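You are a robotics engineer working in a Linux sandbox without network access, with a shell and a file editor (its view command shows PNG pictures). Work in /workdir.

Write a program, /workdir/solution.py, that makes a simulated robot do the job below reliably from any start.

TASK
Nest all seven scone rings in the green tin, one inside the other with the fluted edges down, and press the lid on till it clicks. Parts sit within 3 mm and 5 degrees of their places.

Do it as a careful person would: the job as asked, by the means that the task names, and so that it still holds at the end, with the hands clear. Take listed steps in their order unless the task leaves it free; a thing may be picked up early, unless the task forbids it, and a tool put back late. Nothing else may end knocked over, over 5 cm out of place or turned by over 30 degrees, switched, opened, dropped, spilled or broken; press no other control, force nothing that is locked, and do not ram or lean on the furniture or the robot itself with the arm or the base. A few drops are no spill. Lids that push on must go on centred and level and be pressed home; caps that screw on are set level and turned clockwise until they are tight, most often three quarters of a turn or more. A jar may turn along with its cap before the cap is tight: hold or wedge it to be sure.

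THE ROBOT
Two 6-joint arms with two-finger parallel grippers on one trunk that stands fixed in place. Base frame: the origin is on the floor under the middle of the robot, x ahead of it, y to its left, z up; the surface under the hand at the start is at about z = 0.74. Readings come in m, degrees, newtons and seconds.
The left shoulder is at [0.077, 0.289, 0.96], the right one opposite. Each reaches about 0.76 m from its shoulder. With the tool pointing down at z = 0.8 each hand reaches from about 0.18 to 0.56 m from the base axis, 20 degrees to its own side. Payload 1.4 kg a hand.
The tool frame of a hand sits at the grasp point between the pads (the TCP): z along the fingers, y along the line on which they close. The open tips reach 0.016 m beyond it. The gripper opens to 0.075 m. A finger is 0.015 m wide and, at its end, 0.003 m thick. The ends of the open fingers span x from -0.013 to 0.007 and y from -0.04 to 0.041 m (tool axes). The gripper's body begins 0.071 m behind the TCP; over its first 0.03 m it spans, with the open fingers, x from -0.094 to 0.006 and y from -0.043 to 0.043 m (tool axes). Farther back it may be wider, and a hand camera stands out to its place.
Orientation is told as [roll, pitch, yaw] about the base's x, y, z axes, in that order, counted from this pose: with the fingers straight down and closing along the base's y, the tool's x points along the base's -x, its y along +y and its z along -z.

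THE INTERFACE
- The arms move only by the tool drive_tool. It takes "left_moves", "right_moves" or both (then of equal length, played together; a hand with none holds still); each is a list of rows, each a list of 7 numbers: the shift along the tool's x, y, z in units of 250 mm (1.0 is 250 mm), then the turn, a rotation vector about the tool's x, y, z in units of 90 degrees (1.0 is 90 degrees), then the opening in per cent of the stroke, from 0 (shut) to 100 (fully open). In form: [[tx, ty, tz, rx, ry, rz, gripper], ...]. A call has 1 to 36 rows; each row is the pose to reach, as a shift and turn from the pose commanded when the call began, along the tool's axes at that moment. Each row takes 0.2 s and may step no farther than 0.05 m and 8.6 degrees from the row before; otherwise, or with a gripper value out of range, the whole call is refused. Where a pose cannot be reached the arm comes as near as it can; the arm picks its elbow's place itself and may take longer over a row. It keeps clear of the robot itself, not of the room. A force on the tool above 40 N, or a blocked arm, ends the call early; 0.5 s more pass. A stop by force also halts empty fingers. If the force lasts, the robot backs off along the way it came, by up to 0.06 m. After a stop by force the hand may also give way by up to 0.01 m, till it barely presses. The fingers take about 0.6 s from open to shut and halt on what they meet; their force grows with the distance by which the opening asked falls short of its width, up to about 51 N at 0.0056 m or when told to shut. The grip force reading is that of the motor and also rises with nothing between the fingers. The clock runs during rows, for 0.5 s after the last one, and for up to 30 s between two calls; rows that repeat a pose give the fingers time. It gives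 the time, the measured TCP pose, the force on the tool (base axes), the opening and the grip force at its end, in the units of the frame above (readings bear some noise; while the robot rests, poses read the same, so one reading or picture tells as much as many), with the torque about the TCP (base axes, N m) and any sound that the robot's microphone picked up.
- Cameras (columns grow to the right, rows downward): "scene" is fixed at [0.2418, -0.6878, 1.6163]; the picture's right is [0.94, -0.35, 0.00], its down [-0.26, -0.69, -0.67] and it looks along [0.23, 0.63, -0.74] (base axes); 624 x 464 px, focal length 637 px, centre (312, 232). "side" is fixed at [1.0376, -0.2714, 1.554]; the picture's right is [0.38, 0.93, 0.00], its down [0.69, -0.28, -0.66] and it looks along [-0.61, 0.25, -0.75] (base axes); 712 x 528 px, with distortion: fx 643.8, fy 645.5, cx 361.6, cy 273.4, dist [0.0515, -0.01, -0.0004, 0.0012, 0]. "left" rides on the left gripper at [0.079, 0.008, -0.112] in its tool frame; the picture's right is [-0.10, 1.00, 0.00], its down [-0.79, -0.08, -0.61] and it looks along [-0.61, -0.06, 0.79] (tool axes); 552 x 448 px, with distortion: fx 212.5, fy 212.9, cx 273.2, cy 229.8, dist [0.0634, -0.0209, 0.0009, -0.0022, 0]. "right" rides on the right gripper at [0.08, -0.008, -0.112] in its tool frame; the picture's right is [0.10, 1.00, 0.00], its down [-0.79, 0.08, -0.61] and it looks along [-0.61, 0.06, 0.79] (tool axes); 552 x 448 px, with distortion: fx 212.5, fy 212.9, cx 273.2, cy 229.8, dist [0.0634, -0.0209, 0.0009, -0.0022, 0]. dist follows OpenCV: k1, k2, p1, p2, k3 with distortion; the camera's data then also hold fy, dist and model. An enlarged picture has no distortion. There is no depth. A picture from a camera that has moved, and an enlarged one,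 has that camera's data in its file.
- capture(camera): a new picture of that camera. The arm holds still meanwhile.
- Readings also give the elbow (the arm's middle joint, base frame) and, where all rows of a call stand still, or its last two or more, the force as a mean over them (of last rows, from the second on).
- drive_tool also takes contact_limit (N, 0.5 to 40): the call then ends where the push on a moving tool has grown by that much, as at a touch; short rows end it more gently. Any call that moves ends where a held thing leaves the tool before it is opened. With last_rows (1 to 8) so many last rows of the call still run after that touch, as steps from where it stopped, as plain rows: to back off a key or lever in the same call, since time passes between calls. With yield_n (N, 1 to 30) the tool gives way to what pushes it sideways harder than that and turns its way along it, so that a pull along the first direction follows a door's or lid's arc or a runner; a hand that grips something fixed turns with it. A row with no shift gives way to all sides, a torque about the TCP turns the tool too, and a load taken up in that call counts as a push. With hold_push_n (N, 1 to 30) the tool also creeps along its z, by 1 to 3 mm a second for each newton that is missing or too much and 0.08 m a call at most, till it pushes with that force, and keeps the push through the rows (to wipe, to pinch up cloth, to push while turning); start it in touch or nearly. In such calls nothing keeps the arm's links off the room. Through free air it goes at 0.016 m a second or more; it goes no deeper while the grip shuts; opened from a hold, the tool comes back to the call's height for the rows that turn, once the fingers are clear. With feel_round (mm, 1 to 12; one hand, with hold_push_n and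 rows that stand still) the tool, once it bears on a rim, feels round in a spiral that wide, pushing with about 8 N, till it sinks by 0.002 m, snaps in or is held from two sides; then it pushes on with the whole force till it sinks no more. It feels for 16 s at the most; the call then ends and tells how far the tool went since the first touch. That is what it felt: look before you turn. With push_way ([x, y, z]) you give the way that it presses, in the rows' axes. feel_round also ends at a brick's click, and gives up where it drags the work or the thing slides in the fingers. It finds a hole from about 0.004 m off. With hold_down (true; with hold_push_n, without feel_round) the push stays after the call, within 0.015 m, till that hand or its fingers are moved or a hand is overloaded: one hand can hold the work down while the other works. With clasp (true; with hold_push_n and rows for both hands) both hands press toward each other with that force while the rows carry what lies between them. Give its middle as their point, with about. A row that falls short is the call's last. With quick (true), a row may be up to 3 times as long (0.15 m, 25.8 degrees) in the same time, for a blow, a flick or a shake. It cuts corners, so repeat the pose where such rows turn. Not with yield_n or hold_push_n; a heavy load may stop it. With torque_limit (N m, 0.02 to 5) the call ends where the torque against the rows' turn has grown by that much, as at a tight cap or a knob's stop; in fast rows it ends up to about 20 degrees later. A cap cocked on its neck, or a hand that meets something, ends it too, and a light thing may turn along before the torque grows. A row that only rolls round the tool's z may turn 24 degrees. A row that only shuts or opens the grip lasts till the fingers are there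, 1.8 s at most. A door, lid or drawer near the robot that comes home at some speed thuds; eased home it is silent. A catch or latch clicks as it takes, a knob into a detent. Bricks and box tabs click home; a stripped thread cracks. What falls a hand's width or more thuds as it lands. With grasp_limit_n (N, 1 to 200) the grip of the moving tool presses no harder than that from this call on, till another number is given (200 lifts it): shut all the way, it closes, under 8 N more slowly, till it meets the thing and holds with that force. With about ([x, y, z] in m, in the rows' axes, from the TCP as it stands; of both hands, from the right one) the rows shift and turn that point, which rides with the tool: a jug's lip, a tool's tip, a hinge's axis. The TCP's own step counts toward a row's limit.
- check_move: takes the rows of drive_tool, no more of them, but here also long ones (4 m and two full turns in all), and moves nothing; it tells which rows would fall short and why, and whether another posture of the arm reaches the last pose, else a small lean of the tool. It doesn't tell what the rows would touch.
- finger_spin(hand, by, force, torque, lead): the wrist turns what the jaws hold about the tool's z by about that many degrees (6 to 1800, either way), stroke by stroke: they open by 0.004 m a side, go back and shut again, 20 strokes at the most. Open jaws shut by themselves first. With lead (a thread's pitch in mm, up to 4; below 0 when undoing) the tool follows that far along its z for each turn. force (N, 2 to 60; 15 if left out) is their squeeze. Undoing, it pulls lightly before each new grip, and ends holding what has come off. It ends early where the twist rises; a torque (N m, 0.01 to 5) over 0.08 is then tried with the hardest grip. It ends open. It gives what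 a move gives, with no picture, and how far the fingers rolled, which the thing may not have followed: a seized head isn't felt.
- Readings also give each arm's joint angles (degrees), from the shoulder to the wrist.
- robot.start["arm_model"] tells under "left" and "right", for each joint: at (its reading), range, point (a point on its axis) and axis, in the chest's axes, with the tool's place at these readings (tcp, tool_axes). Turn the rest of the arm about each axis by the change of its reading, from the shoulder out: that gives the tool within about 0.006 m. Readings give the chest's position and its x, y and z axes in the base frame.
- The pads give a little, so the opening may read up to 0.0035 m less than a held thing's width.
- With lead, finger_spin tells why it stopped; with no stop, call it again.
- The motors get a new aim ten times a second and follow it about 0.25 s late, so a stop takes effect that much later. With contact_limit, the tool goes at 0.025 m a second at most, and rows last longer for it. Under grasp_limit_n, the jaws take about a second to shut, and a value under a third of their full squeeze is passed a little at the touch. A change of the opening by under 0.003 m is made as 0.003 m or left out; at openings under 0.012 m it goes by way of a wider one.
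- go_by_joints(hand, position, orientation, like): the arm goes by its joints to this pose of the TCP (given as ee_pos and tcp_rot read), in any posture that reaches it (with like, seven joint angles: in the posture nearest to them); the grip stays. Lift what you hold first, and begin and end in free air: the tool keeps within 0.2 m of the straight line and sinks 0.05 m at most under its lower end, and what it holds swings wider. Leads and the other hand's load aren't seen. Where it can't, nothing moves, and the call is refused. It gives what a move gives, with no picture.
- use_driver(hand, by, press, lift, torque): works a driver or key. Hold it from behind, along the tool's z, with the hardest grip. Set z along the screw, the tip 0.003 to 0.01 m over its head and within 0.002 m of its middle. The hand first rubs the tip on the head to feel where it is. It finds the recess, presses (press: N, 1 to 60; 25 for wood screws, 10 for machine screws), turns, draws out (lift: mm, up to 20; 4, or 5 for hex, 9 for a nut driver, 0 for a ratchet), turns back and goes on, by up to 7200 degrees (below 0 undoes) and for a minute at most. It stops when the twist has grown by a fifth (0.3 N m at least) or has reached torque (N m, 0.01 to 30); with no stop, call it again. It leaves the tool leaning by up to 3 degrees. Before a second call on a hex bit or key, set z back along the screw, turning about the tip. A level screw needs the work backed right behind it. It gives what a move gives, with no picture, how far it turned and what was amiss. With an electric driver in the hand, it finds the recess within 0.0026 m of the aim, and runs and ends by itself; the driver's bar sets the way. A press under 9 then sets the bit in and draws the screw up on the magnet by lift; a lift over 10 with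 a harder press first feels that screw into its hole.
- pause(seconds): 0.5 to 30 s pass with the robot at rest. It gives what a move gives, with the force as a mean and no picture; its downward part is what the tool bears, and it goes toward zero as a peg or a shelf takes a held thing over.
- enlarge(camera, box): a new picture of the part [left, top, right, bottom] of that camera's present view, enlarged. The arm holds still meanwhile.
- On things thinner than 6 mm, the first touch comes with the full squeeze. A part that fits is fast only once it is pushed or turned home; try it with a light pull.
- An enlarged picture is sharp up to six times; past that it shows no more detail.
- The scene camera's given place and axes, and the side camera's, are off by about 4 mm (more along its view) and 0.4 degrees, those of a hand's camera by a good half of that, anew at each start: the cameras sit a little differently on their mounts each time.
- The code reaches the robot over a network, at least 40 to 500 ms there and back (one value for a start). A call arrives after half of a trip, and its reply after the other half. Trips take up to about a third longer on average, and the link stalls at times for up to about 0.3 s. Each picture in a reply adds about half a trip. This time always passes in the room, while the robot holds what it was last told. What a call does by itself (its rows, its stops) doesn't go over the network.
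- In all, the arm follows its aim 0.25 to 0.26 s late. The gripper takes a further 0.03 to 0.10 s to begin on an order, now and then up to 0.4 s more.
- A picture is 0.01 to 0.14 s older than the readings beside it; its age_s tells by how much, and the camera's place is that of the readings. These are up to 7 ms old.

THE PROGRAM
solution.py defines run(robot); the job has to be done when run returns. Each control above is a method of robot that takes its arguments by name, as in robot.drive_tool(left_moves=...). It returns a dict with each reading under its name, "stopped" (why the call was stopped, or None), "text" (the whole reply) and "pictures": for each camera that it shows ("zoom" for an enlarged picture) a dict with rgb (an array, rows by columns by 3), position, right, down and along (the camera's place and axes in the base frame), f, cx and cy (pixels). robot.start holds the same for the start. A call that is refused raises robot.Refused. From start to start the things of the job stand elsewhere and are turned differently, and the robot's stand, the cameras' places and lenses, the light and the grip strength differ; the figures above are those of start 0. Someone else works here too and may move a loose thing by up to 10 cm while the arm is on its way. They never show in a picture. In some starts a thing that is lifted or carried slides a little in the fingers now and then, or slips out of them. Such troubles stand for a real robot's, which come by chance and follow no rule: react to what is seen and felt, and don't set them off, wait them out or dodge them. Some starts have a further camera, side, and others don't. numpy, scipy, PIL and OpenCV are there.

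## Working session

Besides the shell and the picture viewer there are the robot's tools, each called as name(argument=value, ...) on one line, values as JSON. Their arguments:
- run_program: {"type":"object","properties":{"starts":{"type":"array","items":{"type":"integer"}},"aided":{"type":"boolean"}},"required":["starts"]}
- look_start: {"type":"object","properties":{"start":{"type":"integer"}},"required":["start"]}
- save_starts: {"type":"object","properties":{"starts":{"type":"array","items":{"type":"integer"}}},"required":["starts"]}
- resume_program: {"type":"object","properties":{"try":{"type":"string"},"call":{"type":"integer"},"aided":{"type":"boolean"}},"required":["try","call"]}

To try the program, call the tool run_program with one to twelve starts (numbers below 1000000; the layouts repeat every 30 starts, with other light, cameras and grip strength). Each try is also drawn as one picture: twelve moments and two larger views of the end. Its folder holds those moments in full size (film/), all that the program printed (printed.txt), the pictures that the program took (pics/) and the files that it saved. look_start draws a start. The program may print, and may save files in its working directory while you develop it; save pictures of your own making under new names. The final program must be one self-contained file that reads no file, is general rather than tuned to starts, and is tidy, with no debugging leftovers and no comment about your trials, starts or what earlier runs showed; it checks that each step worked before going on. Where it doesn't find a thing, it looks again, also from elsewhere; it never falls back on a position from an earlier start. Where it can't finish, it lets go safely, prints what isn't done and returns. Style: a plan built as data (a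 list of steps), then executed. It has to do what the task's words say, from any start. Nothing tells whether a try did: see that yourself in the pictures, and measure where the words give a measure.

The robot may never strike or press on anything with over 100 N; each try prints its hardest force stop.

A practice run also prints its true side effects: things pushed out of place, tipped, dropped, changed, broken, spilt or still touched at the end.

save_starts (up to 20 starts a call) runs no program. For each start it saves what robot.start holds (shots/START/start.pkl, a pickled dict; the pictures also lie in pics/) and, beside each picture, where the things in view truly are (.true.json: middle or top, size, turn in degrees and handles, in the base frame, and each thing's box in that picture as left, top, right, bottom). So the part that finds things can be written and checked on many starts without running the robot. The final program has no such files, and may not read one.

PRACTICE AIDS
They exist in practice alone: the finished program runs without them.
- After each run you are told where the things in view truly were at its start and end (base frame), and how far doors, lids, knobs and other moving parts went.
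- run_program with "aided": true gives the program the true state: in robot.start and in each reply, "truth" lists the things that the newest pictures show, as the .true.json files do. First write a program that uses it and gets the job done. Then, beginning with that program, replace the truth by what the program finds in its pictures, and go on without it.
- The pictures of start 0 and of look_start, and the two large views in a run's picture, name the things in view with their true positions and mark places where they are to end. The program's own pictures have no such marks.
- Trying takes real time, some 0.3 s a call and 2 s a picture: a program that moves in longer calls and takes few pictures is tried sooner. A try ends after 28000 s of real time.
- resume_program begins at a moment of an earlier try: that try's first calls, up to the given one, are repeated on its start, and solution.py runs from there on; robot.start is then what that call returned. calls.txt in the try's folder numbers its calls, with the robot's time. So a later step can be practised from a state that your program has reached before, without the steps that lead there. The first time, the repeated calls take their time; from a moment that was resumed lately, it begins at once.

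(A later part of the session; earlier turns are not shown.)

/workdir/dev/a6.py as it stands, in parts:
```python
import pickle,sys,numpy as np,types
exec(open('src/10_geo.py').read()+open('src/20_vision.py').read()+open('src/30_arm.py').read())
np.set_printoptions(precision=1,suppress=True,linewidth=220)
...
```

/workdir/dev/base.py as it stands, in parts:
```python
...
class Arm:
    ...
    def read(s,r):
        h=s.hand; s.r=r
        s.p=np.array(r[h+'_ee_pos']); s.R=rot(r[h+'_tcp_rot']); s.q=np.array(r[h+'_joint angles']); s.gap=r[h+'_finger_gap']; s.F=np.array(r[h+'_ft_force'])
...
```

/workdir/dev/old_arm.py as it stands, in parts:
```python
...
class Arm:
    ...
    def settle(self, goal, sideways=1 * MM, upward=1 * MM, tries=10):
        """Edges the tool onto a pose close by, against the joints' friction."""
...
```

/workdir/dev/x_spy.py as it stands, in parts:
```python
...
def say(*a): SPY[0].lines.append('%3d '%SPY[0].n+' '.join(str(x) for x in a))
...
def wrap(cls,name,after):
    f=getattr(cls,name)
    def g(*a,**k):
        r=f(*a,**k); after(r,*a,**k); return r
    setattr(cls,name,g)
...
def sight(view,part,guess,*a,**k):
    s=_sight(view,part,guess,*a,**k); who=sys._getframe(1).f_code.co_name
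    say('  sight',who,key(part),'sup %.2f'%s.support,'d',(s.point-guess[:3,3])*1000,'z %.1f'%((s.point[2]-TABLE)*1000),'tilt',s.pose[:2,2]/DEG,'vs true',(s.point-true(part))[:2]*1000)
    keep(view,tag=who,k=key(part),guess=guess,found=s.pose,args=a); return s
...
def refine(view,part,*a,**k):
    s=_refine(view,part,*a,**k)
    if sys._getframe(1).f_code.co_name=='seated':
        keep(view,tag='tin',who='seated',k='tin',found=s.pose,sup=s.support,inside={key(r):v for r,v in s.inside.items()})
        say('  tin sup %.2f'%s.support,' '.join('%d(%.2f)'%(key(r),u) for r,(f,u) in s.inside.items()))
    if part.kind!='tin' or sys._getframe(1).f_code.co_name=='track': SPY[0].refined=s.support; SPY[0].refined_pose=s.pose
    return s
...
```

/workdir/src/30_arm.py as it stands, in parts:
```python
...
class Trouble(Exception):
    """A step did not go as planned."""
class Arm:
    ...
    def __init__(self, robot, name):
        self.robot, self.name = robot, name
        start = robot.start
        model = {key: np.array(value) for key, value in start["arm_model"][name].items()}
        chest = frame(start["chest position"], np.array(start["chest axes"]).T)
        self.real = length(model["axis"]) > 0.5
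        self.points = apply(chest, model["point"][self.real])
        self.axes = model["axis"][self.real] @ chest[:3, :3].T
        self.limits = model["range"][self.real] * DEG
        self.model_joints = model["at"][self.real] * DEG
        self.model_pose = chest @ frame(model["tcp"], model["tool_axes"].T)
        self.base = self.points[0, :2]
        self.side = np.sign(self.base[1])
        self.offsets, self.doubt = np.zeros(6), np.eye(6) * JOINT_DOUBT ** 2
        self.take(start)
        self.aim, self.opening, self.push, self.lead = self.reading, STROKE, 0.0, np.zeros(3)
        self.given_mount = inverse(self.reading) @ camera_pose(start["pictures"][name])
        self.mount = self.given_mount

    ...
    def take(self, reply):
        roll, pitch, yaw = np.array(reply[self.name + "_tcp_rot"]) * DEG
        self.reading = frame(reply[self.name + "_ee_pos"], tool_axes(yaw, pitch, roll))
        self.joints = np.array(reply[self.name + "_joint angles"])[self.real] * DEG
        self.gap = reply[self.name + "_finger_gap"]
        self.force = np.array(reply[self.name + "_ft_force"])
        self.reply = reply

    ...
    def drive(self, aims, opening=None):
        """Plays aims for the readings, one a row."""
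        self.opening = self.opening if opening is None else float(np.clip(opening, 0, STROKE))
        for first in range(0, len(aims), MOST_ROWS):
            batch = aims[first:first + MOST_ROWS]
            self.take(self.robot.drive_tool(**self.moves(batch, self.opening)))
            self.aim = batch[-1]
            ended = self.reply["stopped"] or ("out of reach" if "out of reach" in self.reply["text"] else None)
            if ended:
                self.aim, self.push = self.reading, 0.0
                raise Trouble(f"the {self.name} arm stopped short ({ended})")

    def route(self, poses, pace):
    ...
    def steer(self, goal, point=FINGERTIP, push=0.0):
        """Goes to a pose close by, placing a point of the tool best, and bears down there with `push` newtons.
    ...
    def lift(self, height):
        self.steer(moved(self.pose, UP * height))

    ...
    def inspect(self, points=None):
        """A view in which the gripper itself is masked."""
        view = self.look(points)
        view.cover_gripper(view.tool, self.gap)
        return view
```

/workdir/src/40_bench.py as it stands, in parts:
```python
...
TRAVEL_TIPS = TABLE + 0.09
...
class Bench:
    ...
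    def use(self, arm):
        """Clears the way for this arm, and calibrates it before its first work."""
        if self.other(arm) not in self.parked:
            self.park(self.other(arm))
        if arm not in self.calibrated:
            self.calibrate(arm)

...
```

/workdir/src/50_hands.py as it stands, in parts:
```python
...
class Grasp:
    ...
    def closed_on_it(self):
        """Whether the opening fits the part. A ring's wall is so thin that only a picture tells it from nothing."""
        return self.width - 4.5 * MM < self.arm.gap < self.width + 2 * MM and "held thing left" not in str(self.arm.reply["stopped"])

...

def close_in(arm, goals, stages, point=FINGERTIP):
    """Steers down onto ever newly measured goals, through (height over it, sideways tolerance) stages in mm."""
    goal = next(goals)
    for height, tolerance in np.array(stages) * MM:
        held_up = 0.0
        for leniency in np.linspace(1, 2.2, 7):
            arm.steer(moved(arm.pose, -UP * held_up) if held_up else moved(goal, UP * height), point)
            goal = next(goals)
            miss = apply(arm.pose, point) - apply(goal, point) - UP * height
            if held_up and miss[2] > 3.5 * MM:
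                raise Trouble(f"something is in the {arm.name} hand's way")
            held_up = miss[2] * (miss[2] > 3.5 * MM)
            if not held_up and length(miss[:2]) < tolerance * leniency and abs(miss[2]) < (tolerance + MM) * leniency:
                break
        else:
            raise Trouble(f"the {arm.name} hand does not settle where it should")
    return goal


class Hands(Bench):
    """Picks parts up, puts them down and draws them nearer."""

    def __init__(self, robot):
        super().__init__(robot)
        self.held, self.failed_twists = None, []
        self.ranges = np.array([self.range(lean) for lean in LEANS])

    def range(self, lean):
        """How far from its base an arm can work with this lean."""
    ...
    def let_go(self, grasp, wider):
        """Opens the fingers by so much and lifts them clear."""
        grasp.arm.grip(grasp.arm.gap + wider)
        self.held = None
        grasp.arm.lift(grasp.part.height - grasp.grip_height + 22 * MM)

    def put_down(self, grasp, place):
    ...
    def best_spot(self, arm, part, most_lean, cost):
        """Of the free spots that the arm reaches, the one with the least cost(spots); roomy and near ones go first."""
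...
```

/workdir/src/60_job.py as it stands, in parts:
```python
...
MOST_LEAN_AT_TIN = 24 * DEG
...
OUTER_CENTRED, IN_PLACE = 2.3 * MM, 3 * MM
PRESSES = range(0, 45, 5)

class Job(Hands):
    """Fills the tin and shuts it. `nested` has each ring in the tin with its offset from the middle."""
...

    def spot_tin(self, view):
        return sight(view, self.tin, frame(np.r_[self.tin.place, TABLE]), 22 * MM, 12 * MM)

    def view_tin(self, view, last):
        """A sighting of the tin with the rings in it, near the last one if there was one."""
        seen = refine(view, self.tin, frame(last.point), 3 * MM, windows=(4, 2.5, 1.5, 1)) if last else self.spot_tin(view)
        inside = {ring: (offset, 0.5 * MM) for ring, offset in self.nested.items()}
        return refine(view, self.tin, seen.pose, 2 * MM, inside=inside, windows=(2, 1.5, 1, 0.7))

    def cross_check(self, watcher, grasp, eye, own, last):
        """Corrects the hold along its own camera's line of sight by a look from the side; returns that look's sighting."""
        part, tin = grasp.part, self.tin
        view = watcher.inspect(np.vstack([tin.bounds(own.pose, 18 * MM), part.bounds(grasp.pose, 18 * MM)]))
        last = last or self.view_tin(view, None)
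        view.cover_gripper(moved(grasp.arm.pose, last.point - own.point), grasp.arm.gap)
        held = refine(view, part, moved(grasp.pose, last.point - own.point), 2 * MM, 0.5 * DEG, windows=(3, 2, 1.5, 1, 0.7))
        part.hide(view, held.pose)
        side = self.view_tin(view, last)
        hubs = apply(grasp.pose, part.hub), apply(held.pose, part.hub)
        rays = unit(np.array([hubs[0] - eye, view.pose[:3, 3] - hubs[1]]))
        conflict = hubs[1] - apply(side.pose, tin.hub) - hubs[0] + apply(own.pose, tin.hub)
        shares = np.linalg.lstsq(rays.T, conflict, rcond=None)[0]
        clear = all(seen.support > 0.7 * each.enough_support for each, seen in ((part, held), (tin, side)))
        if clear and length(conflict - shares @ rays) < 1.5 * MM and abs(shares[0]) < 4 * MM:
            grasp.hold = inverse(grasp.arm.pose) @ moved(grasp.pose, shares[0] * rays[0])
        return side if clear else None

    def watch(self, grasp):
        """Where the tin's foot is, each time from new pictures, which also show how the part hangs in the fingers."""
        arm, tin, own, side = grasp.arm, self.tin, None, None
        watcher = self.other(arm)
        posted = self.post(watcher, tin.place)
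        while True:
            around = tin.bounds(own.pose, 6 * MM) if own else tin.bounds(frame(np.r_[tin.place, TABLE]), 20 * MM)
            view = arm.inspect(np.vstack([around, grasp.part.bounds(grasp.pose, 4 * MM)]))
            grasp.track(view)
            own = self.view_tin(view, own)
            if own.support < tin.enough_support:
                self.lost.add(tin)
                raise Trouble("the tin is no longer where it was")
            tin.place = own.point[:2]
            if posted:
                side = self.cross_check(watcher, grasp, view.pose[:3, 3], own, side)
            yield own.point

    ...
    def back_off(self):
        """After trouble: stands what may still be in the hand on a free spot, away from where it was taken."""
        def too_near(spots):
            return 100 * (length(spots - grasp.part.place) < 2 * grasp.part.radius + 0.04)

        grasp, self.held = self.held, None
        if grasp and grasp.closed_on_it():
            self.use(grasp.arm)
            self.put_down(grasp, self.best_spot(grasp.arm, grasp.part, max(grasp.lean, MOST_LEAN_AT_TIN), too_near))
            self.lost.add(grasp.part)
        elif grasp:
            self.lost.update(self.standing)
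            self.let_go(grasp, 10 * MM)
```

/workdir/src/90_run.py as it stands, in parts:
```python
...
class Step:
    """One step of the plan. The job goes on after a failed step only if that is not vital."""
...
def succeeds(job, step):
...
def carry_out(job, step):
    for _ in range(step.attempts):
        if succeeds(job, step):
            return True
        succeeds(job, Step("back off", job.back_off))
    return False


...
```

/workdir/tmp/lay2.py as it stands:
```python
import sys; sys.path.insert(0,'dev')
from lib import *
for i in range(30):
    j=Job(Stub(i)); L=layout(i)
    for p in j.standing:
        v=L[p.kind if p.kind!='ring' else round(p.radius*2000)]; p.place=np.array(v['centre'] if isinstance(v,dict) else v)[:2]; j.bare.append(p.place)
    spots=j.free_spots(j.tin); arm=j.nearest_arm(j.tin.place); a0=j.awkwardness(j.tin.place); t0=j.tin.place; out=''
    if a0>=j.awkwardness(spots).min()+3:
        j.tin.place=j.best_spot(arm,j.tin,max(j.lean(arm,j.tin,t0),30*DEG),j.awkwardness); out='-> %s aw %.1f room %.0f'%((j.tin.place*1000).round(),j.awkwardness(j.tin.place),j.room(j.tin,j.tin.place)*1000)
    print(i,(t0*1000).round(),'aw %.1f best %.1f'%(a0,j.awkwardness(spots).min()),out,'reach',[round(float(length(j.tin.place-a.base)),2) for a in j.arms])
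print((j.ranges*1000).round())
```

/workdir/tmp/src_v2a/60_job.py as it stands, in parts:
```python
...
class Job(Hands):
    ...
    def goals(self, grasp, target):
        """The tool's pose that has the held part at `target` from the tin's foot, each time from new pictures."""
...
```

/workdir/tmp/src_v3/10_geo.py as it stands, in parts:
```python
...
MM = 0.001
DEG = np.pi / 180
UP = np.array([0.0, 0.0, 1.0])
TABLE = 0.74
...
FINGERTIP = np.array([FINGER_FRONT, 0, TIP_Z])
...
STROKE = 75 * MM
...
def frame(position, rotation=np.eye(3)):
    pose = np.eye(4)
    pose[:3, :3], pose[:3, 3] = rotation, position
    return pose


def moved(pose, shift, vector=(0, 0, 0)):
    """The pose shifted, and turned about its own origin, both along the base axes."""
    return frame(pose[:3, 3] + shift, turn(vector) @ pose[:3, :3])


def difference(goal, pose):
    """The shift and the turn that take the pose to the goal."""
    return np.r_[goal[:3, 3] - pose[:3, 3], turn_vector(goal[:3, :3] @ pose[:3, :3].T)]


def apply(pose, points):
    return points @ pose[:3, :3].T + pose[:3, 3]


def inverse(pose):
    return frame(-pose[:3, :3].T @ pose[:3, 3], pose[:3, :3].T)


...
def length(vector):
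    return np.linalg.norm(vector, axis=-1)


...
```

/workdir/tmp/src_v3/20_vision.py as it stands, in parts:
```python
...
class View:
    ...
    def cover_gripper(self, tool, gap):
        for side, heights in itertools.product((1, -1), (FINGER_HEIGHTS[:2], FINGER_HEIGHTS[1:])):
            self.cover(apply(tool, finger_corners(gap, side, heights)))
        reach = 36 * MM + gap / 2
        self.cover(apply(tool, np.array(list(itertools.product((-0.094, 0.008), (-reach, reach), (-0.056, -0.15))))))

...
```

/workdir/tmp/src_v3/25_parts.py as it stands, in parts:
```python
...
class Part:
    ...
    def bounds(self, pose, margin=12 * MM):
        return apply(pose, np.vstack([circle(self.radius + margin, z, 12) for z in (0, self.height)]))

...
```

```bash
cd /workdir && cp -r src tmp/src_v4 && python - <<'E'
import re
def sub(f,a,b):
    s=open(f).read(); assert s.count(a)==1,(f,a,s.count(a)); open(f,'w').write(s.replace(a,b))
f='src/30_arm.py'
sub(f,"""        self.aim, self.opening, self.push, self.lead = self.reading, STROKE, 0.0, np.zeros(3)
""","""        self.aim, self.opening, self.push, self.lead = self.reading, STROKE, 0.0, np.zeros(3)
        self.stopped_short = False
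""")
sub(f,"""                self.aim, self.push = self.reading, 0.0
                raise Trouble(f"the {self.name} arm stopped short ({ended})")
""","""                self.aim, self.push, self.stopped_short = self.reading, 0.0, True
                raise Trouble(f"the {self.name} arm stopped short ({ended})")

    def regain(self):
        \"\"\"Commands the present pose anew; a stop leaves the commanded one unknown.\"\"\"
        self.aim, self.lead = self.reading, np.zeros(3)
        self.take(self.robot.go_by_joints(hand=self.name, position=self.reply[self.name + "_ee_pos"],
                                          orientation=self.reply[self.name + "_tcp_rot"], like=self.reply[self.name + "_joint angles"]))
        self.stopped_short = False
""")
f='src/50_hands.py'
s=open(f).read()
a=s.index("def close_in("); b=s.index("class Hands(Bench)")
s=s[:a]+'''def settle(arm, goals, goal, point, height, tolerance):
    """Steers to a height over ever newly measured goals. Returns the newest one, and whether the way was free."""
    held_up = 0.0
    for leniency in np.linspace(1, 2.2, 7):
        arm.steer(moved(arm.pose, -UP * held_up) if held_up else moved(goal, UP * height), point)
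        goal = next(goals)
        miss = apply(arm.pose, point) - apply(goal, point) - UP * height
        if held_up and miss[2] > 3.5 * MM:
            return goal, False
        held_up = miss[2] * (miss[2] > 3.5 * MM)
        if not held_up and length(miss[:2]) < tolerance * leniency and abs(miss[2]) < (tolerance + MM) * leniency:
            return goal, True
    raise Trouble(f"the {arm.name} hand does not settle where it should")


def close_in(arm, goals, stages, point=FINGERTIP):
    """Steers down onto a goal through (height over it, sideways tolerance) stages in mm, going back one if held up."""
    goal, stage, setbacks = next(goals), 0, 0
    while stage < len(stages):
        goal, free = settle(arm, goals, goal, point, *np.array(stages[stage]) * MM)
        stage, setbacks = (stage + 1, setbacks) if free else (stage - 1, setbacks + 1)
        if stage < 0 or setbacks > 2:
            raise Trouble(f"something is in the {arm.name} hand's way")
    return goal


'''+s[b:]
open(f,'w').write(s)
f='src/60_job.py'
sub(f,"PRESSES = range(0, 45, 5)","PRESSES = range(0, 40, 5)")
sub(f,"""    def spot_tin(self, view):
        return sight(view, self.tin, frame(np.r_[self.tin.place, TABLE]), 22 * MM, 12 * MM)
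""","""    def spot_tin(self, view, reach=22 * MM):
        return sight(view, self.tin, frame(np.r_[self.tin.place, TABLE]), reach, reach / 2)
""")
sub(f,"""        view = watcher.inspect(np.vstack([tin.bounds(own.pose, 18 * MM), part.bounds(grasp.pose, 18 * MM)]))
        last = last or self.view_tin(view, None)
        view.cover_gripper(moved(grasp.arm.pose, last.point - own.point), grasp.arm.gap)
        held = refine(view, part, moved(grasp.pose, last.point - own.point), 2 * MM, 0.5 * DEG, windows=(3, 2, 1.5, 1, 0.7))
""","""        last = last or self.view_tin(watcher.inspect(tin.bounds(own.pose, WATCHER_ERROR)), None, WATCHER_ERROR)
        tool = moved(grasp.arm.pose, last.point - own.point)
        view = watcher.inspect(np.vstack([tin.bounds(last.pose), part.bounds(tool @ grasp.hold)]))
        view.cover_gripper(tool, grasp.arm.gap)
        held = refine(view, part, tool @ grasp.hold, 2 * MM, 0.5 * DEG, windows=(3, 2, 1.5, 1, 0.7))
""")
sub(f,"""        clear = all(seen.support > 0.7 * each.enough_support for each, seen in ((part, held), (tin, side)))
        if clear and length(conflict - shares @ rays) < 1.5 * MM and abs(shares[0]) < 4 * MM:
            grasp.hold = inverse(grasp.arm.pose) @ moved(grasp.pose, shares[0] * rays[0])
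        return side if clear else None
""","""        if side.support < 1.2 * tin.enough_support:
            return None
        if held.support > 0.7 * part.enough_support and length(conflict - shares @ rays) < 1.5 * MM and abs(shares[0]) < 4 * MM:
            grasp.hold = inverse(grasp.arm.pose) @ moved(grasp.pose, shares[0] * rays[0])
        return side
""")
sub(f,"""    def view_tin(self, view, last):
        \"\"\"A sighting of the tin with the rings in it, near the last one if there was one.\"\"\"
        seen = refine(view, self.tin, frame(last.point), 3 * MM, windows=(4, 2.5, 1.5, 1)) if last else self.spot_tin(view)
""","""    def view_tin(self, view, last):
        \"\"\"A sighting of the tin with the rings in it, near the last one.\"\"\"
        seen = refine(view, self.tin, frame(last.point), 3 * MM, windows=(4, 2.5, 1.5, 1))
""")
sub(f,"self.view_tin(watcher.inspect(tin.bounds(own.pose, WATCHER_ERROR)), None, WATCHER_ERROR)","self.spot_tin(watcher.inspect(tin.bounds(own.pose, WATCHER_ERROR)), WATCHER_ERROR)")
sub(f,"own = self.view_tin(view, own)","own = self.view_tin(view, own or self.spot_tin(view))")
sub(f,"PRESSES =","WATCHER_ERROR = 45 * MM\nPRESSES =")
s=open(f).read()
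a=s.index("        grasp, self.held = self.held, None")
s=s[:a]+'''        if self.held and not self.held.closed_on_it():
            self.lost.update(self.standing)
            self.let_go(self.held, 10 * MM)
        for arm in self.arms:
            if arm.stopped_short:
                arm.lift(max(TRAVEL_TIPS - arm.tip_height, 0))
                arm.regain()
        grasp = self.held
        if grasp:
            self.use(grasp.arm)
            self.put_down(grasp, self.best_spot(grasp.arm, grasp.part, max(grasp.lean, MOST_LEAN_AT_TIN), too_near))
            self.lost.add(grasp.part)
'''
open(f,'w').write(s)
f='src/90_run.py'
sub(f,"""        succeeds(job, Step("back off", job.back_off))
""","""        any(succeeds(job, Step("back off", job.back_off)) for _ in range(3))
""")
E
sed -n 55,100p src/60_job.py; tail -25 src/60_job.py
```

```text
            if lean <= min(max(MOST_LEAN_AT_TIN, leans(self.tin.place).min()), LEANS[-1]) and part.place[0] >= CRAMPED:
                return self.pick(arms[choice], part, lean)
            self.shift(part, lambda spots: leans(spots).min(0) / (4 * DEG))
        raise Trouble(f"no hand can take {part.name} to the tin")

    def spot_tin(self, view, reach=22 * MM):
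        return sight(view, self.tin, frame(np.r_[self.tin.place, TABLE]), reach, reach / 2)

    def view_tin(self, view, last):
        """A sighting of the tin with the rings in it, near the last one."""
        seen = refine(view, self.tin, frame(last.point), 3 * MM, windows=(4, 2.5, 1.5, 1))
        inside = {ring: (offset, 0.5 * MM) for ring, offset in self.nested.items()}
        return refine(view, self.tin, seen.pose, 2 * MM, inside=inside, windows=(2, 1.5, 1, 0.7))

    def cross_check(self, watcher, grasp, eye, own, last):
        """Corrects the hold along its own camera's line of sight by a look from the side; returns that look's sighting."""
        part, tin = grasp.part, self.tin
        last = last or self.spot_tin(watcher.inspect(tin.bounds(own.pose, WATCHER_ERROR)), WATCHER_ERROR)
        tool = moved(grasp.arm.pose, last.point - own.point)
        view = watcher.inspect(np.vstack([tin.bounds(last.pose), part.bounds(tool @ grasp.hold)]))
        view.cover_gripper(tool, grasp.arm.gap)
        held = refine(view, part, tool @ grasp.hold, 2 * MM, 0.5 * DEG, windows=(3, 2, 1.5, 1, 0.7))
        part.hide(view, held.pose)
        side = self.view_tin(view, last)
        hubs = apply(grasp.pose, part.hub), apply(held.pose, part.hub)
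        rays = unit(np.array([hubs[0] - eye, view.pose[:3, 3] - hubs[1]]))
        conflict = hubs[1] - apply(side.pose, tin.hub) - hubs[0] + apply(own.pose, tin.hub)
        shares = np.linalg.lstsq(rays.T, conflict, rcond=None)[0]
        if side.support < 1.2 * tin.enough_support:
            return None
        if held.support > 0.7 * part.enough_support and length(conflict - shares @ rays) < 1.5 * MM and abs(shares[0]) < 4 * MM:
            grasp.hold = inverse(grasp.arm.pose) @ moved(grasp.pose, shares[0] * rays[0])
        return side

    def watch(self, grasp):
        """Where the tin's foot is, each time from new pictures, which also show how the part hangs in the fingers."""
        arm, tin, own, side = grasp.arm, self.tin, None, None
        watcher = self.other(arm)
        posted = self.post(watcher, tin.place)
        while True:
            around = tin.bounds(own.pose, 6 * MM) if own else tin.bounds(frame(np.r_[tin.place, TABLE]), 20 * MM)
            view = arm.inspect(np.vstack([around, grasp.part.bounds(grasp.pose, 4 * MM)]))
            grasp.track(view)
            own = self.view_tin(view, own or self.spot_tin(view))
            if own.support < tin.enough_support:
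                self.lost.add(tin)
            raise Trouble("the lid did not click")
        arm.steer(home, grasp.middle)
        self.let_go(grasp, 16 * MM)
        shut = home @ grasp.hold
        seen = sight(arm.inspect(self.lid.bounds(shut)), self.lid, shut, 8 * MM, tilt=3 * DEG)
        if seen.support < 0.8 * self.lid.enough_support or length(seen.point - shut[:3, 3]) > 9 * MM:
            raise Trouble("the lid has not stayed on the tin")

    def back_off(self):
        """After trouble: stands what may still be in the hand on a free spot, away from where it was taken."""
        def too_near(spots):
            return 100 * (length(spots - grasp.part.place) < 2 * grasp.part.radius + 0.04)

        if self.held and not self.held.closed_on_it():
            self.lost.update(self.standing)
            self.let_go(self.held, 10 * MM)
        for arm in self.arms:
            if arm.stopped_short:
                arm.lift(max(TRAVEL_TIPS - arm.tip_height, 0))
                arm.regain()
        grasp = self.held
        if grasp:
            self.use(grasp.arm)
            self.put_down(grasp, self.best_spot(grasp.arm, grasp.part, max(grasp.lean, MOST_LEAN_AT_TIN), too_near))
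            self.lost.add(grasp.part)
```

```bash
cd /workdir && sed -i 's/def spot_tin(self, view, reach=22 \* MM)/def spot_tin(self, view, reach=24 * MM)/' src/60_job.py && cat > dev/x_lid.py <<'E'
# dev: only the lid, pressed off centre and too hard at first
_make=make_plan
def make_plan(job):
    p=_make(job); return p[:3]+p[-2:]
_shut=Job.shut; TRIES=[0]; _watch=Job.watch
def watch(job,g):
    for f in _watch(job,g): yield f+np.array([0.003,0.003,0])*(TRIES[0]==1)
Job.watch=watch
def shut(job):
    global PRESSES
    TRIES[0]+=1; PRESSES=range(0,60,5) if TRIES[0]==1 else range(0,40,5); _shut(job)
Job.shut=shut
wrap(Arm,'regain',lambda r,arm: say('REGAIN',arm.name,difference(arm.aim,arm.reading)*np.r_[[1000]*3,[57.3]*3],arm.reply['text'][-200:]))
E
./mk.sh dev/x_spy.py dev/x_lid.py && python tmp/lay2.py | tail -5
```

```text
26 [514. -80.] aw 12.9 best 0.0 -> [330.   0.] aw 0.0 room 41 reach [0.4, 0.4]
27 [450. -65.] aw 4.1 best 1.5  reach [0.53, 0.46]
28 [316. 404.] aw 1.7 best 1.0  reach [0.28, 0.75]
29 [480. -76.] aw 9.2 best 1.0 -> [360.  40.] aw 1.4 room 33 reach [0.4, 0.45]
[467. 475. 482. 491. 500. 507. 516. 525. 533. 542. 551. 560. 568. 577. 586. 595. 604. 612. 621. 630. 637. 646. 655. 662. 670. 677.]
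```

run_program(starts=[163,160,162], aided=true)

```text
start 163: the program ran to its end; ended at 262 s after 192 calls; force stops 1, the hardest at 40 N; side effects: none; picture: runs/035_start163/film.png
truly, at the start (base frame, m): green ring tin middle [0.372, -0.196, 0.76], turned -89.0 degrees; fluted scone ring middle [0.517, 0.159, 0.756], turned -168.0 degrees; fluted scone ring middle [0.31, -0.005, 0.756], turned -125.0 degrees; fluted scone ring middle [0.503, -0.108, 0.756], turned -65.0 degrees; fluted scone ring middle [0.414, 0.188, 0.756], turned 108.0 degrees; fluted scone ring middle [0.481, 0.061, 0.756], turned -142.0 degrees; fluted scone ring middle [0.617, 0.093, 0.756], turned 102.0 degrees; fluted scone ring middle [0.56, -0.214, 0.756], turned 15.0 degrees; green tin lid middle [0.428, 0.326, 0.757], turned -120.0 degrees; black pivot nut middle [0.421, -0.632, 0.797], turned -90.0 degrees; brass keeper nut middle [0.389, -0.682, 0.8], turned -90.0 degrees; spare oven door middle [0.497, -0.523, 0.78], turned -90.0 degrees; latch keeper middle [0.421, -0.682, 0.784], turned -90.0 degrees; brass keeper nut middle [0.453, -0.682, 0.8], turned -90.0 degrees; new latch middle [0.421, -0.688, 0.799], turned -90.0 degrees
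truly, at the end (base frame, m): green ring tin middle [0.367, -0.198, 0.76], turned -89.0 degrees; fluted scone ring middle [0.517, 0.159, 0.756], turned -168.0 degrees; fluted scone ring middle [0.31, -0.005, 0.756], turned -125.0 degrees; fluted scone ring middle [0.503, -0.108, 0.756], turned -65.0 degrees; fluted scone ring middle [0.414, 0.188, 0.756], turned 108.0 degrees; fluted scone ring middle [0.481, 0.061, 0.756], turned -142.0 degrees; fluted scone ring middle [0.617, 0.093, 0.756], turned 102.0 degrees; fluted scone ring middle [0.56, -0.214, 0.756], turned 15.0 degrees; green tin lid middle [0.367, -0.198, 0.788], turned 160.0 degrees; black pivot nut middle [0.421, -0.632, 0.797], turned -90.0 degrees; spare oven door middle [0.497, -0.523, 0.78], turned -90.0 degrees; brass keeper nut middle [0.389, -0.682, 0.8], turned -90.0 degrees; latch keeper middle [0.421, -0.682, 0.784], turned -90.0 degrees; brass keeper nut middle [0.453, -0.682, 0.8], turned -90.0 degrees; new latch middle [0.421, -0.688, 0.799], turned -90.0 degrees
135 Could not press the lid on: the right arm stopped short (stopped in row 2 (right hand): the force on the tool 
192 All seven rings are nested in the tin and the lid has clicked on.

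start 160: the program ran to its end; ended at 221 s after 139 calls; force stops 0; side effects: none; picture: runs/035_start160/film.png
truly, at the start (base frame, m): green ring tin middle [0.48, -0.116, 0.76], turned -50.0 degrees; fluted scone ring middle [0.46, 0.148, 0.756], turned 120.0 degrees; fluted scone ring middle [0.309, -0.079, 0.756], turned 54.0 degrees; fluted scone ring middle [0.609, -0.194, 0.756], turned -133.0 degrees; fluted scone ring middle [0.611, -0.064, 0.756], turned -75.0 degrees; fluted scone ring middle [0.413, -0.325, 0.756], turned -119.0 degrees; fluted scone ring middle [0.487, 0.049, 0.756], turned -70.0 degrees; fluted scone ring middle [0.607, -0.334, 0.756], turned -132.0 degrees; green tin lid middle [0.571, 0.292, 0.757], turned 109.0 degrees
truly, at the end (base frame, m): green ring tin middle [0.365, 0.019, 0.76], turned -27.0 degrees; fluted scone ring middle [0.46, 0.148, 0.756], turned 120.0 degrees; fluted scone ring middle [0.309, -0.079, 0.756], turned 54.0 degrees; fluted scone ring middle [0.609, -0.194, 0.756], turned -133.0 degrees; fluted scone ring middle [0.611, -0.064, 0.756], turned -75.0 degrees; fluted scone ring middle [0.413, -0.325, 0.756], turned -119.0 degrees; fluted scone ring middle [0.487, 0.049, 0.756], turned -70.0 degrees; fluted scone ring middle [0.607, -0.334, 0.756], turned -132.0 degrees; green tin lid middle [0.365, 0.019, 0.788], turned 67.0 degrees; spare oven door middle [0.497, -0.623, 0.78], turned -90.0 degrees; black pivot nut middle [0.421, -0.732, 0.797], turned -90.0 degrees; brass keeper nut middle [0.389, -0.782, 0.8], turned -90.0 degrees
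139 All seven rings are nested in the tin and the lid has clicked on.

start 162: the program ran to its end; ended at 242 s after 200 calls; force stops 1, the hardest at 40 N; side effects: none; picture: runs/035_start162/film.png
truly, at the start (base frame, m): green ring tin middle [0.432, 0.346, 0.76], turned 36.0 degrees; fluted scone ring middle [0.489, 0.055, 0.756], turned -13.0 degrees; fluted scone ring middle [0.203, 0.425, 0.756], turned 168.0 degrees; fluted scone ring middle [0.576, 0.045, 0.756], turned 70.0 degrees; fluted scone ring middle [0.239, 0.239, 0.756], turned -166.0 degrees; fluted scone ring middle [0.486, 0.219, 0.756], turned -28.0 degrees; fluted scone ring middle [0.342, 0.168, 0.756], turned -146.0 degrees; fluted scone ring middle [0.664, 0.153, 0.756], turned -167.0 degrees; green tin lid middle [0.316, 0.49, 0.757], turned -107.0 degrees; leaflet middle [0.63, 0.452, 0.873], turned -43.0 degrees
truly, at the end (base frame, m): green ring tin middle [0.427, 0.347, 0.76], turned 34.0 degrees; fluted scone ring middle [0.489, 0.055, 0.756], turned -13.0 degrees; fluted scone ring middle [0.203, 0.425, 0.756], turned 168.0 degrees; fluted scone ring middle [0.576, 0.045, 0.756], turned 70.0 degrees; fluted scone ring middle [0.239, 0.239, 0.756], turned -166.0 degrees; fluted scone ring middle [0.486, 0.219, 0.756], turned -28.0 degrees; fluted scone ring middle [0.342, 0.168, 0.756], turned -146.0 degrees; fluted scone ring middle [0.664, 0.153, 0.756], turned -167.0 degrees; green tin lid middle [0.427, 0.347, 0.788], turned -136.0 degrees; leaflet middle [0.63, 0.452, 0.873], turned -43.0 degrees
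137 Could not press the lid on: the left arm stopped short (stopped in row 4 (left hand): the force on the tool pa
200 All seven rings are nested in the tin and the lid has clicked on.
```

```bash
cd /workdir && for s in 163 160 162; do echo == $s; grep "!!\|press\|REGAIN\|cross\|put down\|picked" runs/035_start$s/trace.txt | cut -c1-170 | tail -42; done
```

```text
== 163
 86 picked lid left lean 20 gap 22.6 grip_height 16.3 tilt [ 0.2 -0.1]
 92 put down lid [330. 100.]
108 picked lid right lean 20 gap 22.8 grip_height 15.2 tilt [-0.1 -0.1]
113     cross left tin 0.54 held 0.37 by [ 0.7  0.1 -0.6] err [ 0.9 -0.4 -1.7]
116     cross left tin 0.57 held 0.42 by [-0.3 -0.   0.3] err [ 0.3 -0.2 -2. ]
119     cross left tin 0.56 held 0.44 by [-1.1 -0.1  0.9] err [-0.5 -0.1 -0.1]
122     cross left tin 0.59 held 0.34 by [-0.2 -0.   0.2] err [-0.9 -0.8 -0.5]
125     cross left tin 0.58 held 0.35 by [ 0.4  0.  -0.3] err [-0.8 -0.8 -0.3]
127   press 5 miss [0.8 0.4 5.8] [-0.3  0.1 -0. ] F [ 0.7 -0.  11.7] None
128   press 10 miss [0.4 0.3 4.4] [-0.3  0.1 -0. ] F [-0.7 -0.3 14.1] None
129   press 15 miss [-0.2 -0.7  1.1] [-0.3  0.2  0. ] F [-4.2  1.2 18. ] None
130   press 20 miss [-3.7 -0.8 -0.7] [-0.2  0.4  0. ] F [ 1.3 -0.1 22.2] None
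131   press 25 miss [-6.3  0.4 -4. ] [-0.1  1.3  0.3] F [-3.2 -0.4 23.7] None
132   press 30 miss [-7.9  0.1 -5.4] [-0.   1.7  0.2] F [ 0.9  0.3 27.6] None
133   press 35 miss [-9.4  0.3 -6.5] [-0.   2.5  0.2] F [-0.1 -0.8 32.7] None
134   press 40 miss [-10.4   0.9  -7. ] [0.1 2.5 0.2] F [ 0.8 -0.1 33.8] None
135 !! Could not press the lid on: the right arm stopped short (stopped in row 2 (right hand): the force on the tool passed its limit at 40 N (the readings are from after
137 REGAIN right [ 0.5  0.4  0.5  0.1 -0.2 -0. ] , 125.1, 23.8, 89.3, -1.7]
144 put down lid [410. -50.]
161 picked lid right lean 20 gap 22.8 grip_height 16.5 tilt [ 0.2 -0.1]
166     cross left tin 0.55 held 0.39 by [ 0.2  0.  -0.2] err [ 1.   0.3 -1.7]
169     cross left tin 0.56 held 0.42 by [-0.3 -0.   0.3] err [ 0.5  0.1 -2. ]
172     cross left tin 0.57 held 0.40 by [-0.7 -0.   0.6] err [ 0.2  0.  -0.5]
175     cross left tin 0.57 held 0.37 by [-0.  0.  0.] err [ 0.7 -0.3 -1.1]
178     cross left tin 0.59 held 0.28 by [-0. -0.  0.] err [ 0.7  0.  -0.7]
181     cross left tin 0.58 held 0.30 by [-0.  0.  0.] err [ 1.   0.8 -0.6]
183   press 5 miss [-0.2  0.9 -0.6] [0.  0.6 0.3] F [-0.7 -0.4  3.6] None
184   press 10 miss [-1.   0.2 -1.3] [0.  1.  0.2] F [-0.2  0.2  7.5] None
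185   press 15 miss [-1.7  0.9 -2. ] [0.1 1.4 0.3] F [ 1.5 -0.9 13.3] None
186   press 20 miss [-3.2  0.5 -3.4] [0.  0.9 0.4] F [ 4.   0.9 16.4] snap
192 !! All seven rings are nested in the tin and the lid has clicked on.
== 160
 83 picked tin right lean 12 gap 3.1 grip_height 30.0 tilt [ 0.6 -0. ]
 89 put down tin [360.  20.]
107 picked lid left lean 20 gap 22.6 grip_height 13.6 tilt [ 0.5 -0. ]
112     cross right tin 0.42 held 0.41 by [ 0.8 -0.1 -0.6] err [ 0.7  0.5 -1.4]
115     cross right tin 0.42 held 0.29 by [-0.3  0.   0.2] err [ 0.3 -0.3 -0.1]
118     cross right tin 0.45 held 0.28 by [-0.5  0.   0.4] err [ 0.3 -0.2 -0.4]
121     cross right tin 0.47 held 0.29 by [-0.2  0.   0.2] err [ 0.3 -0.3 -0.2]
124     cross right tin 0.46 held 0.29 by [-0.2  0.   0.2] err [ 0.1 -0.1 -0.8]
127     cross right tin 0.46 held 0.30 by [-0.1  0.   0.1] err [ 0.3  0.1 -0.3]
129   press 5 miss [0.5 0.4 5.7] [-0.4  0.   0.2] F [-1.1 -0.4 10. ] None
130   press 10 miss [ 0.1 -1.1  4. ] [-0.8  0.2 -0.1] F [-3.7  1.  14.2] None
131   press 15 miss [-0.2 -1.4  3. ] [-1.   0.3 -0. ] F [-0.5  1.6 17.4] None
132   press 20 miss [-3.4 -1.5  0.6] [-1.5  0.6  0.2] F [ 0.7  2.5 22.9] None
133   press 25 miss [-7.8 -3.8 -6.9] [-1.2  2.   0.1] F [-0.5  0.7 23.6] snap
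139 !! All seven rings are nested in the tin and the lid has clicked on.
== 162
108 picked lid left lean 20 gap 22.3 grip_height 16.2 tilt [0.2 0.4]
113     cross right tin 0.48 held 0.40 by [ 0.7 -0.  -0.6] err [ 1.4  0.  -0.6]
116     cross right tin 0.49 held 0.33 by [-0.6  0.   0.5] err [ 0.7  0.  -0.6]
119     cross right tin 0.52 held 0.36 by [-0.2  0.   0.1] err [-0.1 -0.7 -0.4]
122     cross right tin 0.51 held 0.36 by [ 0. -0. -0.] err [-0.2  0.  -0.1]
125     cross right tin 0.55 held 0.40 by [-0.9  0.   0.8] err [-0.4 -0.6 -0.7]
128     cross right tin 0.54 held 0.41 by [-0.3  0.   0.2] err [-1.  -1.1  0.2]
130   press 5 miss [ 0.4 -0.2  5.5] [-0.3  0.1 -0. ] F [-1.4  0.2 11.7] None
131   press 10 miss [ 0.1 -0.3  4.3] [-0.5  0.2  0. ] F [ 2.2  1.  14.5] None
132   press 15 miss [-0.2 -0.8  3.5] [-0.6  0.2  0.1] F [-1.7  0.9 18.9] None
133   press 20 miss [-1.8 -1.1  1. ] [-0.8  0.4  0.2] F [-1.7  2.  22.9] None
134   press 25 miss [-6.2 -1.2 -3.7] [-0.9  1.5  0.2] F [-2.9  1.1 25.8] None
135   press 30 miss [-7.1 -1.5 -4.3] [-0.9  1.7  0.3] F [-2.   1.6 28.5] None
136   press 35 miss [-7.6 -1.7 -5.1] [-1.   1.9  0.6] F [-1.8  0.6 34.1] None
137 !! Could not press the lid on: the left arm stopped short (stopped in row 4 (left hand): the force on the tool passed its limit at 40 N (the readings are from after t
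139 REGAIN left [ 0.2 -0.4  0.2  0.   0.   0. ] .8, 30.2, 88.6, 0.8]
146 put down lid [550. 130.]
163 picked lid left lean 20 gap 22.3 grip_height 14.8 tilt [ 0.9 -0.6]
168     cross right tin 0.48 held 0.39 by [ 0.8 -0.  -0.7] err [1.4 0.4 0.7]
171     cross right tin 0.48 held 0.37 by [-0.4  0.   0.3] err [ 0.  -0.1  0. ]
174     cross right tin 0.51 held 0.40 by [-0.6  0.   0.5] err [-0.3  0.3 -0.7]
177     cross right tin 0.51 held 0.38 by [-0.4  0.   0.3] err [ 0.2 -0.6 -0.1]
180     cross right tin 0.57 held 0.36 by [-0.3  0.   0.3] err [-0.  -0.1 -0.5]
183     cross right tin 0.57 held 0.40 by [ 0. -0. -0.] err [ 0.1 -0.3 -1. ]
186     cross right tin 0.53 held 0.42 by [-0.  0.  0.] err [-0.2 -0.3 -0.4]
189     cross right tin 0.57 held 0.41 by [-0.5  0.   0.5] err [-0.7 -0.5 -0.6]
191   press 5 miss [-0.7  0.   0.6] [-0.1  0.4  0.3] F [-1.7 -0.2  5.2] None
192   press 10 miss [-1.3  0.2  0.1] [-0.1  0.5  0.2] F [ 0.3 -1.1 11.1] None
193   press 15 miss [-2.   0.  -0.4] [0.  0.7 0.1] F [-0.7  0.2 13.8] None
194   press 20 miss [-2.9 -0.3 -1.4] [-0.1  1.   0.2] F [-0.2 -0.7 18. ] snap
200 !! All seven rings are nested in the tin and the lid has clicked on.
```

```bash
cd /workdir && for p in 5 10; do grep -h "press $p " runs/0{28,29,31,33,34}*/trace.txt | sed 's/.*miss \[\([^]]*\)\].*/\1/' | awk '{print $3}' | sort -n | tr '\n' ' '; echo; done
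```

```text
-0.8 -0.7 -0.7 -0.7 -0.6 -0.6 -0.5 -0.5 -0.5 -0.5 -0.4 -0.4 -0.4 -0.4 -0.4 -0.4 -0.4 -0.4 -0.3 -0.3 -0.3 -0.3 -0.1 -0.1 -0.1 -0.1 -0.1 -0.1 -0. -0. -0. 0. 0.1 0.1 0.1 0.2 0.2 0.2 0.3 0.3 0.4 0.4 0.5 0.5 0.5 0.5 0.6 0.6 0.6 0.7 5.5 
-1.9 -1.9 -1.8 -1.8 -1.7 -1.7 -1.6 -1.6 -1.5 -1.4 -1.4 -1.3 -1.3 -1.3 -1.3 -1.3 -1.3 -1.3 -1.3 -1.1 -1.1 -1. -0.9 -0.9 -0.9 -0.9 -0.9 -0.8 -0.8 -0.7 -0.6 -0.6 -0.5 -0.4 -0.4 -0.4 -0.4 -0.4 -0.3 -0.2 -0.2 -0.1 -0.1 -0.1 -0.1 -0. -0. 0. 0. 0.1 4.4 
```

```bash
cd /workdir && python - <<'E'
def sub(f,a,b):
    s=open(f).read(); assert s.count(a)==1,(f,a,s.count(a)); open(f,'w').write(s.replace(a,b))
sub('src/60_job.py',"""                break
        else:
            raise Trouble("the lid did not click")
""","""                break
            if push and difference(arm.pose, home)[2] > 3 * MM:
                raise Trouble("the lid catches on the tin's rim")
        else:
            raise Trouble("the lid did not click")
""")
E
./mk.sh dev/x_spy.py
```

```text
(no output)
```

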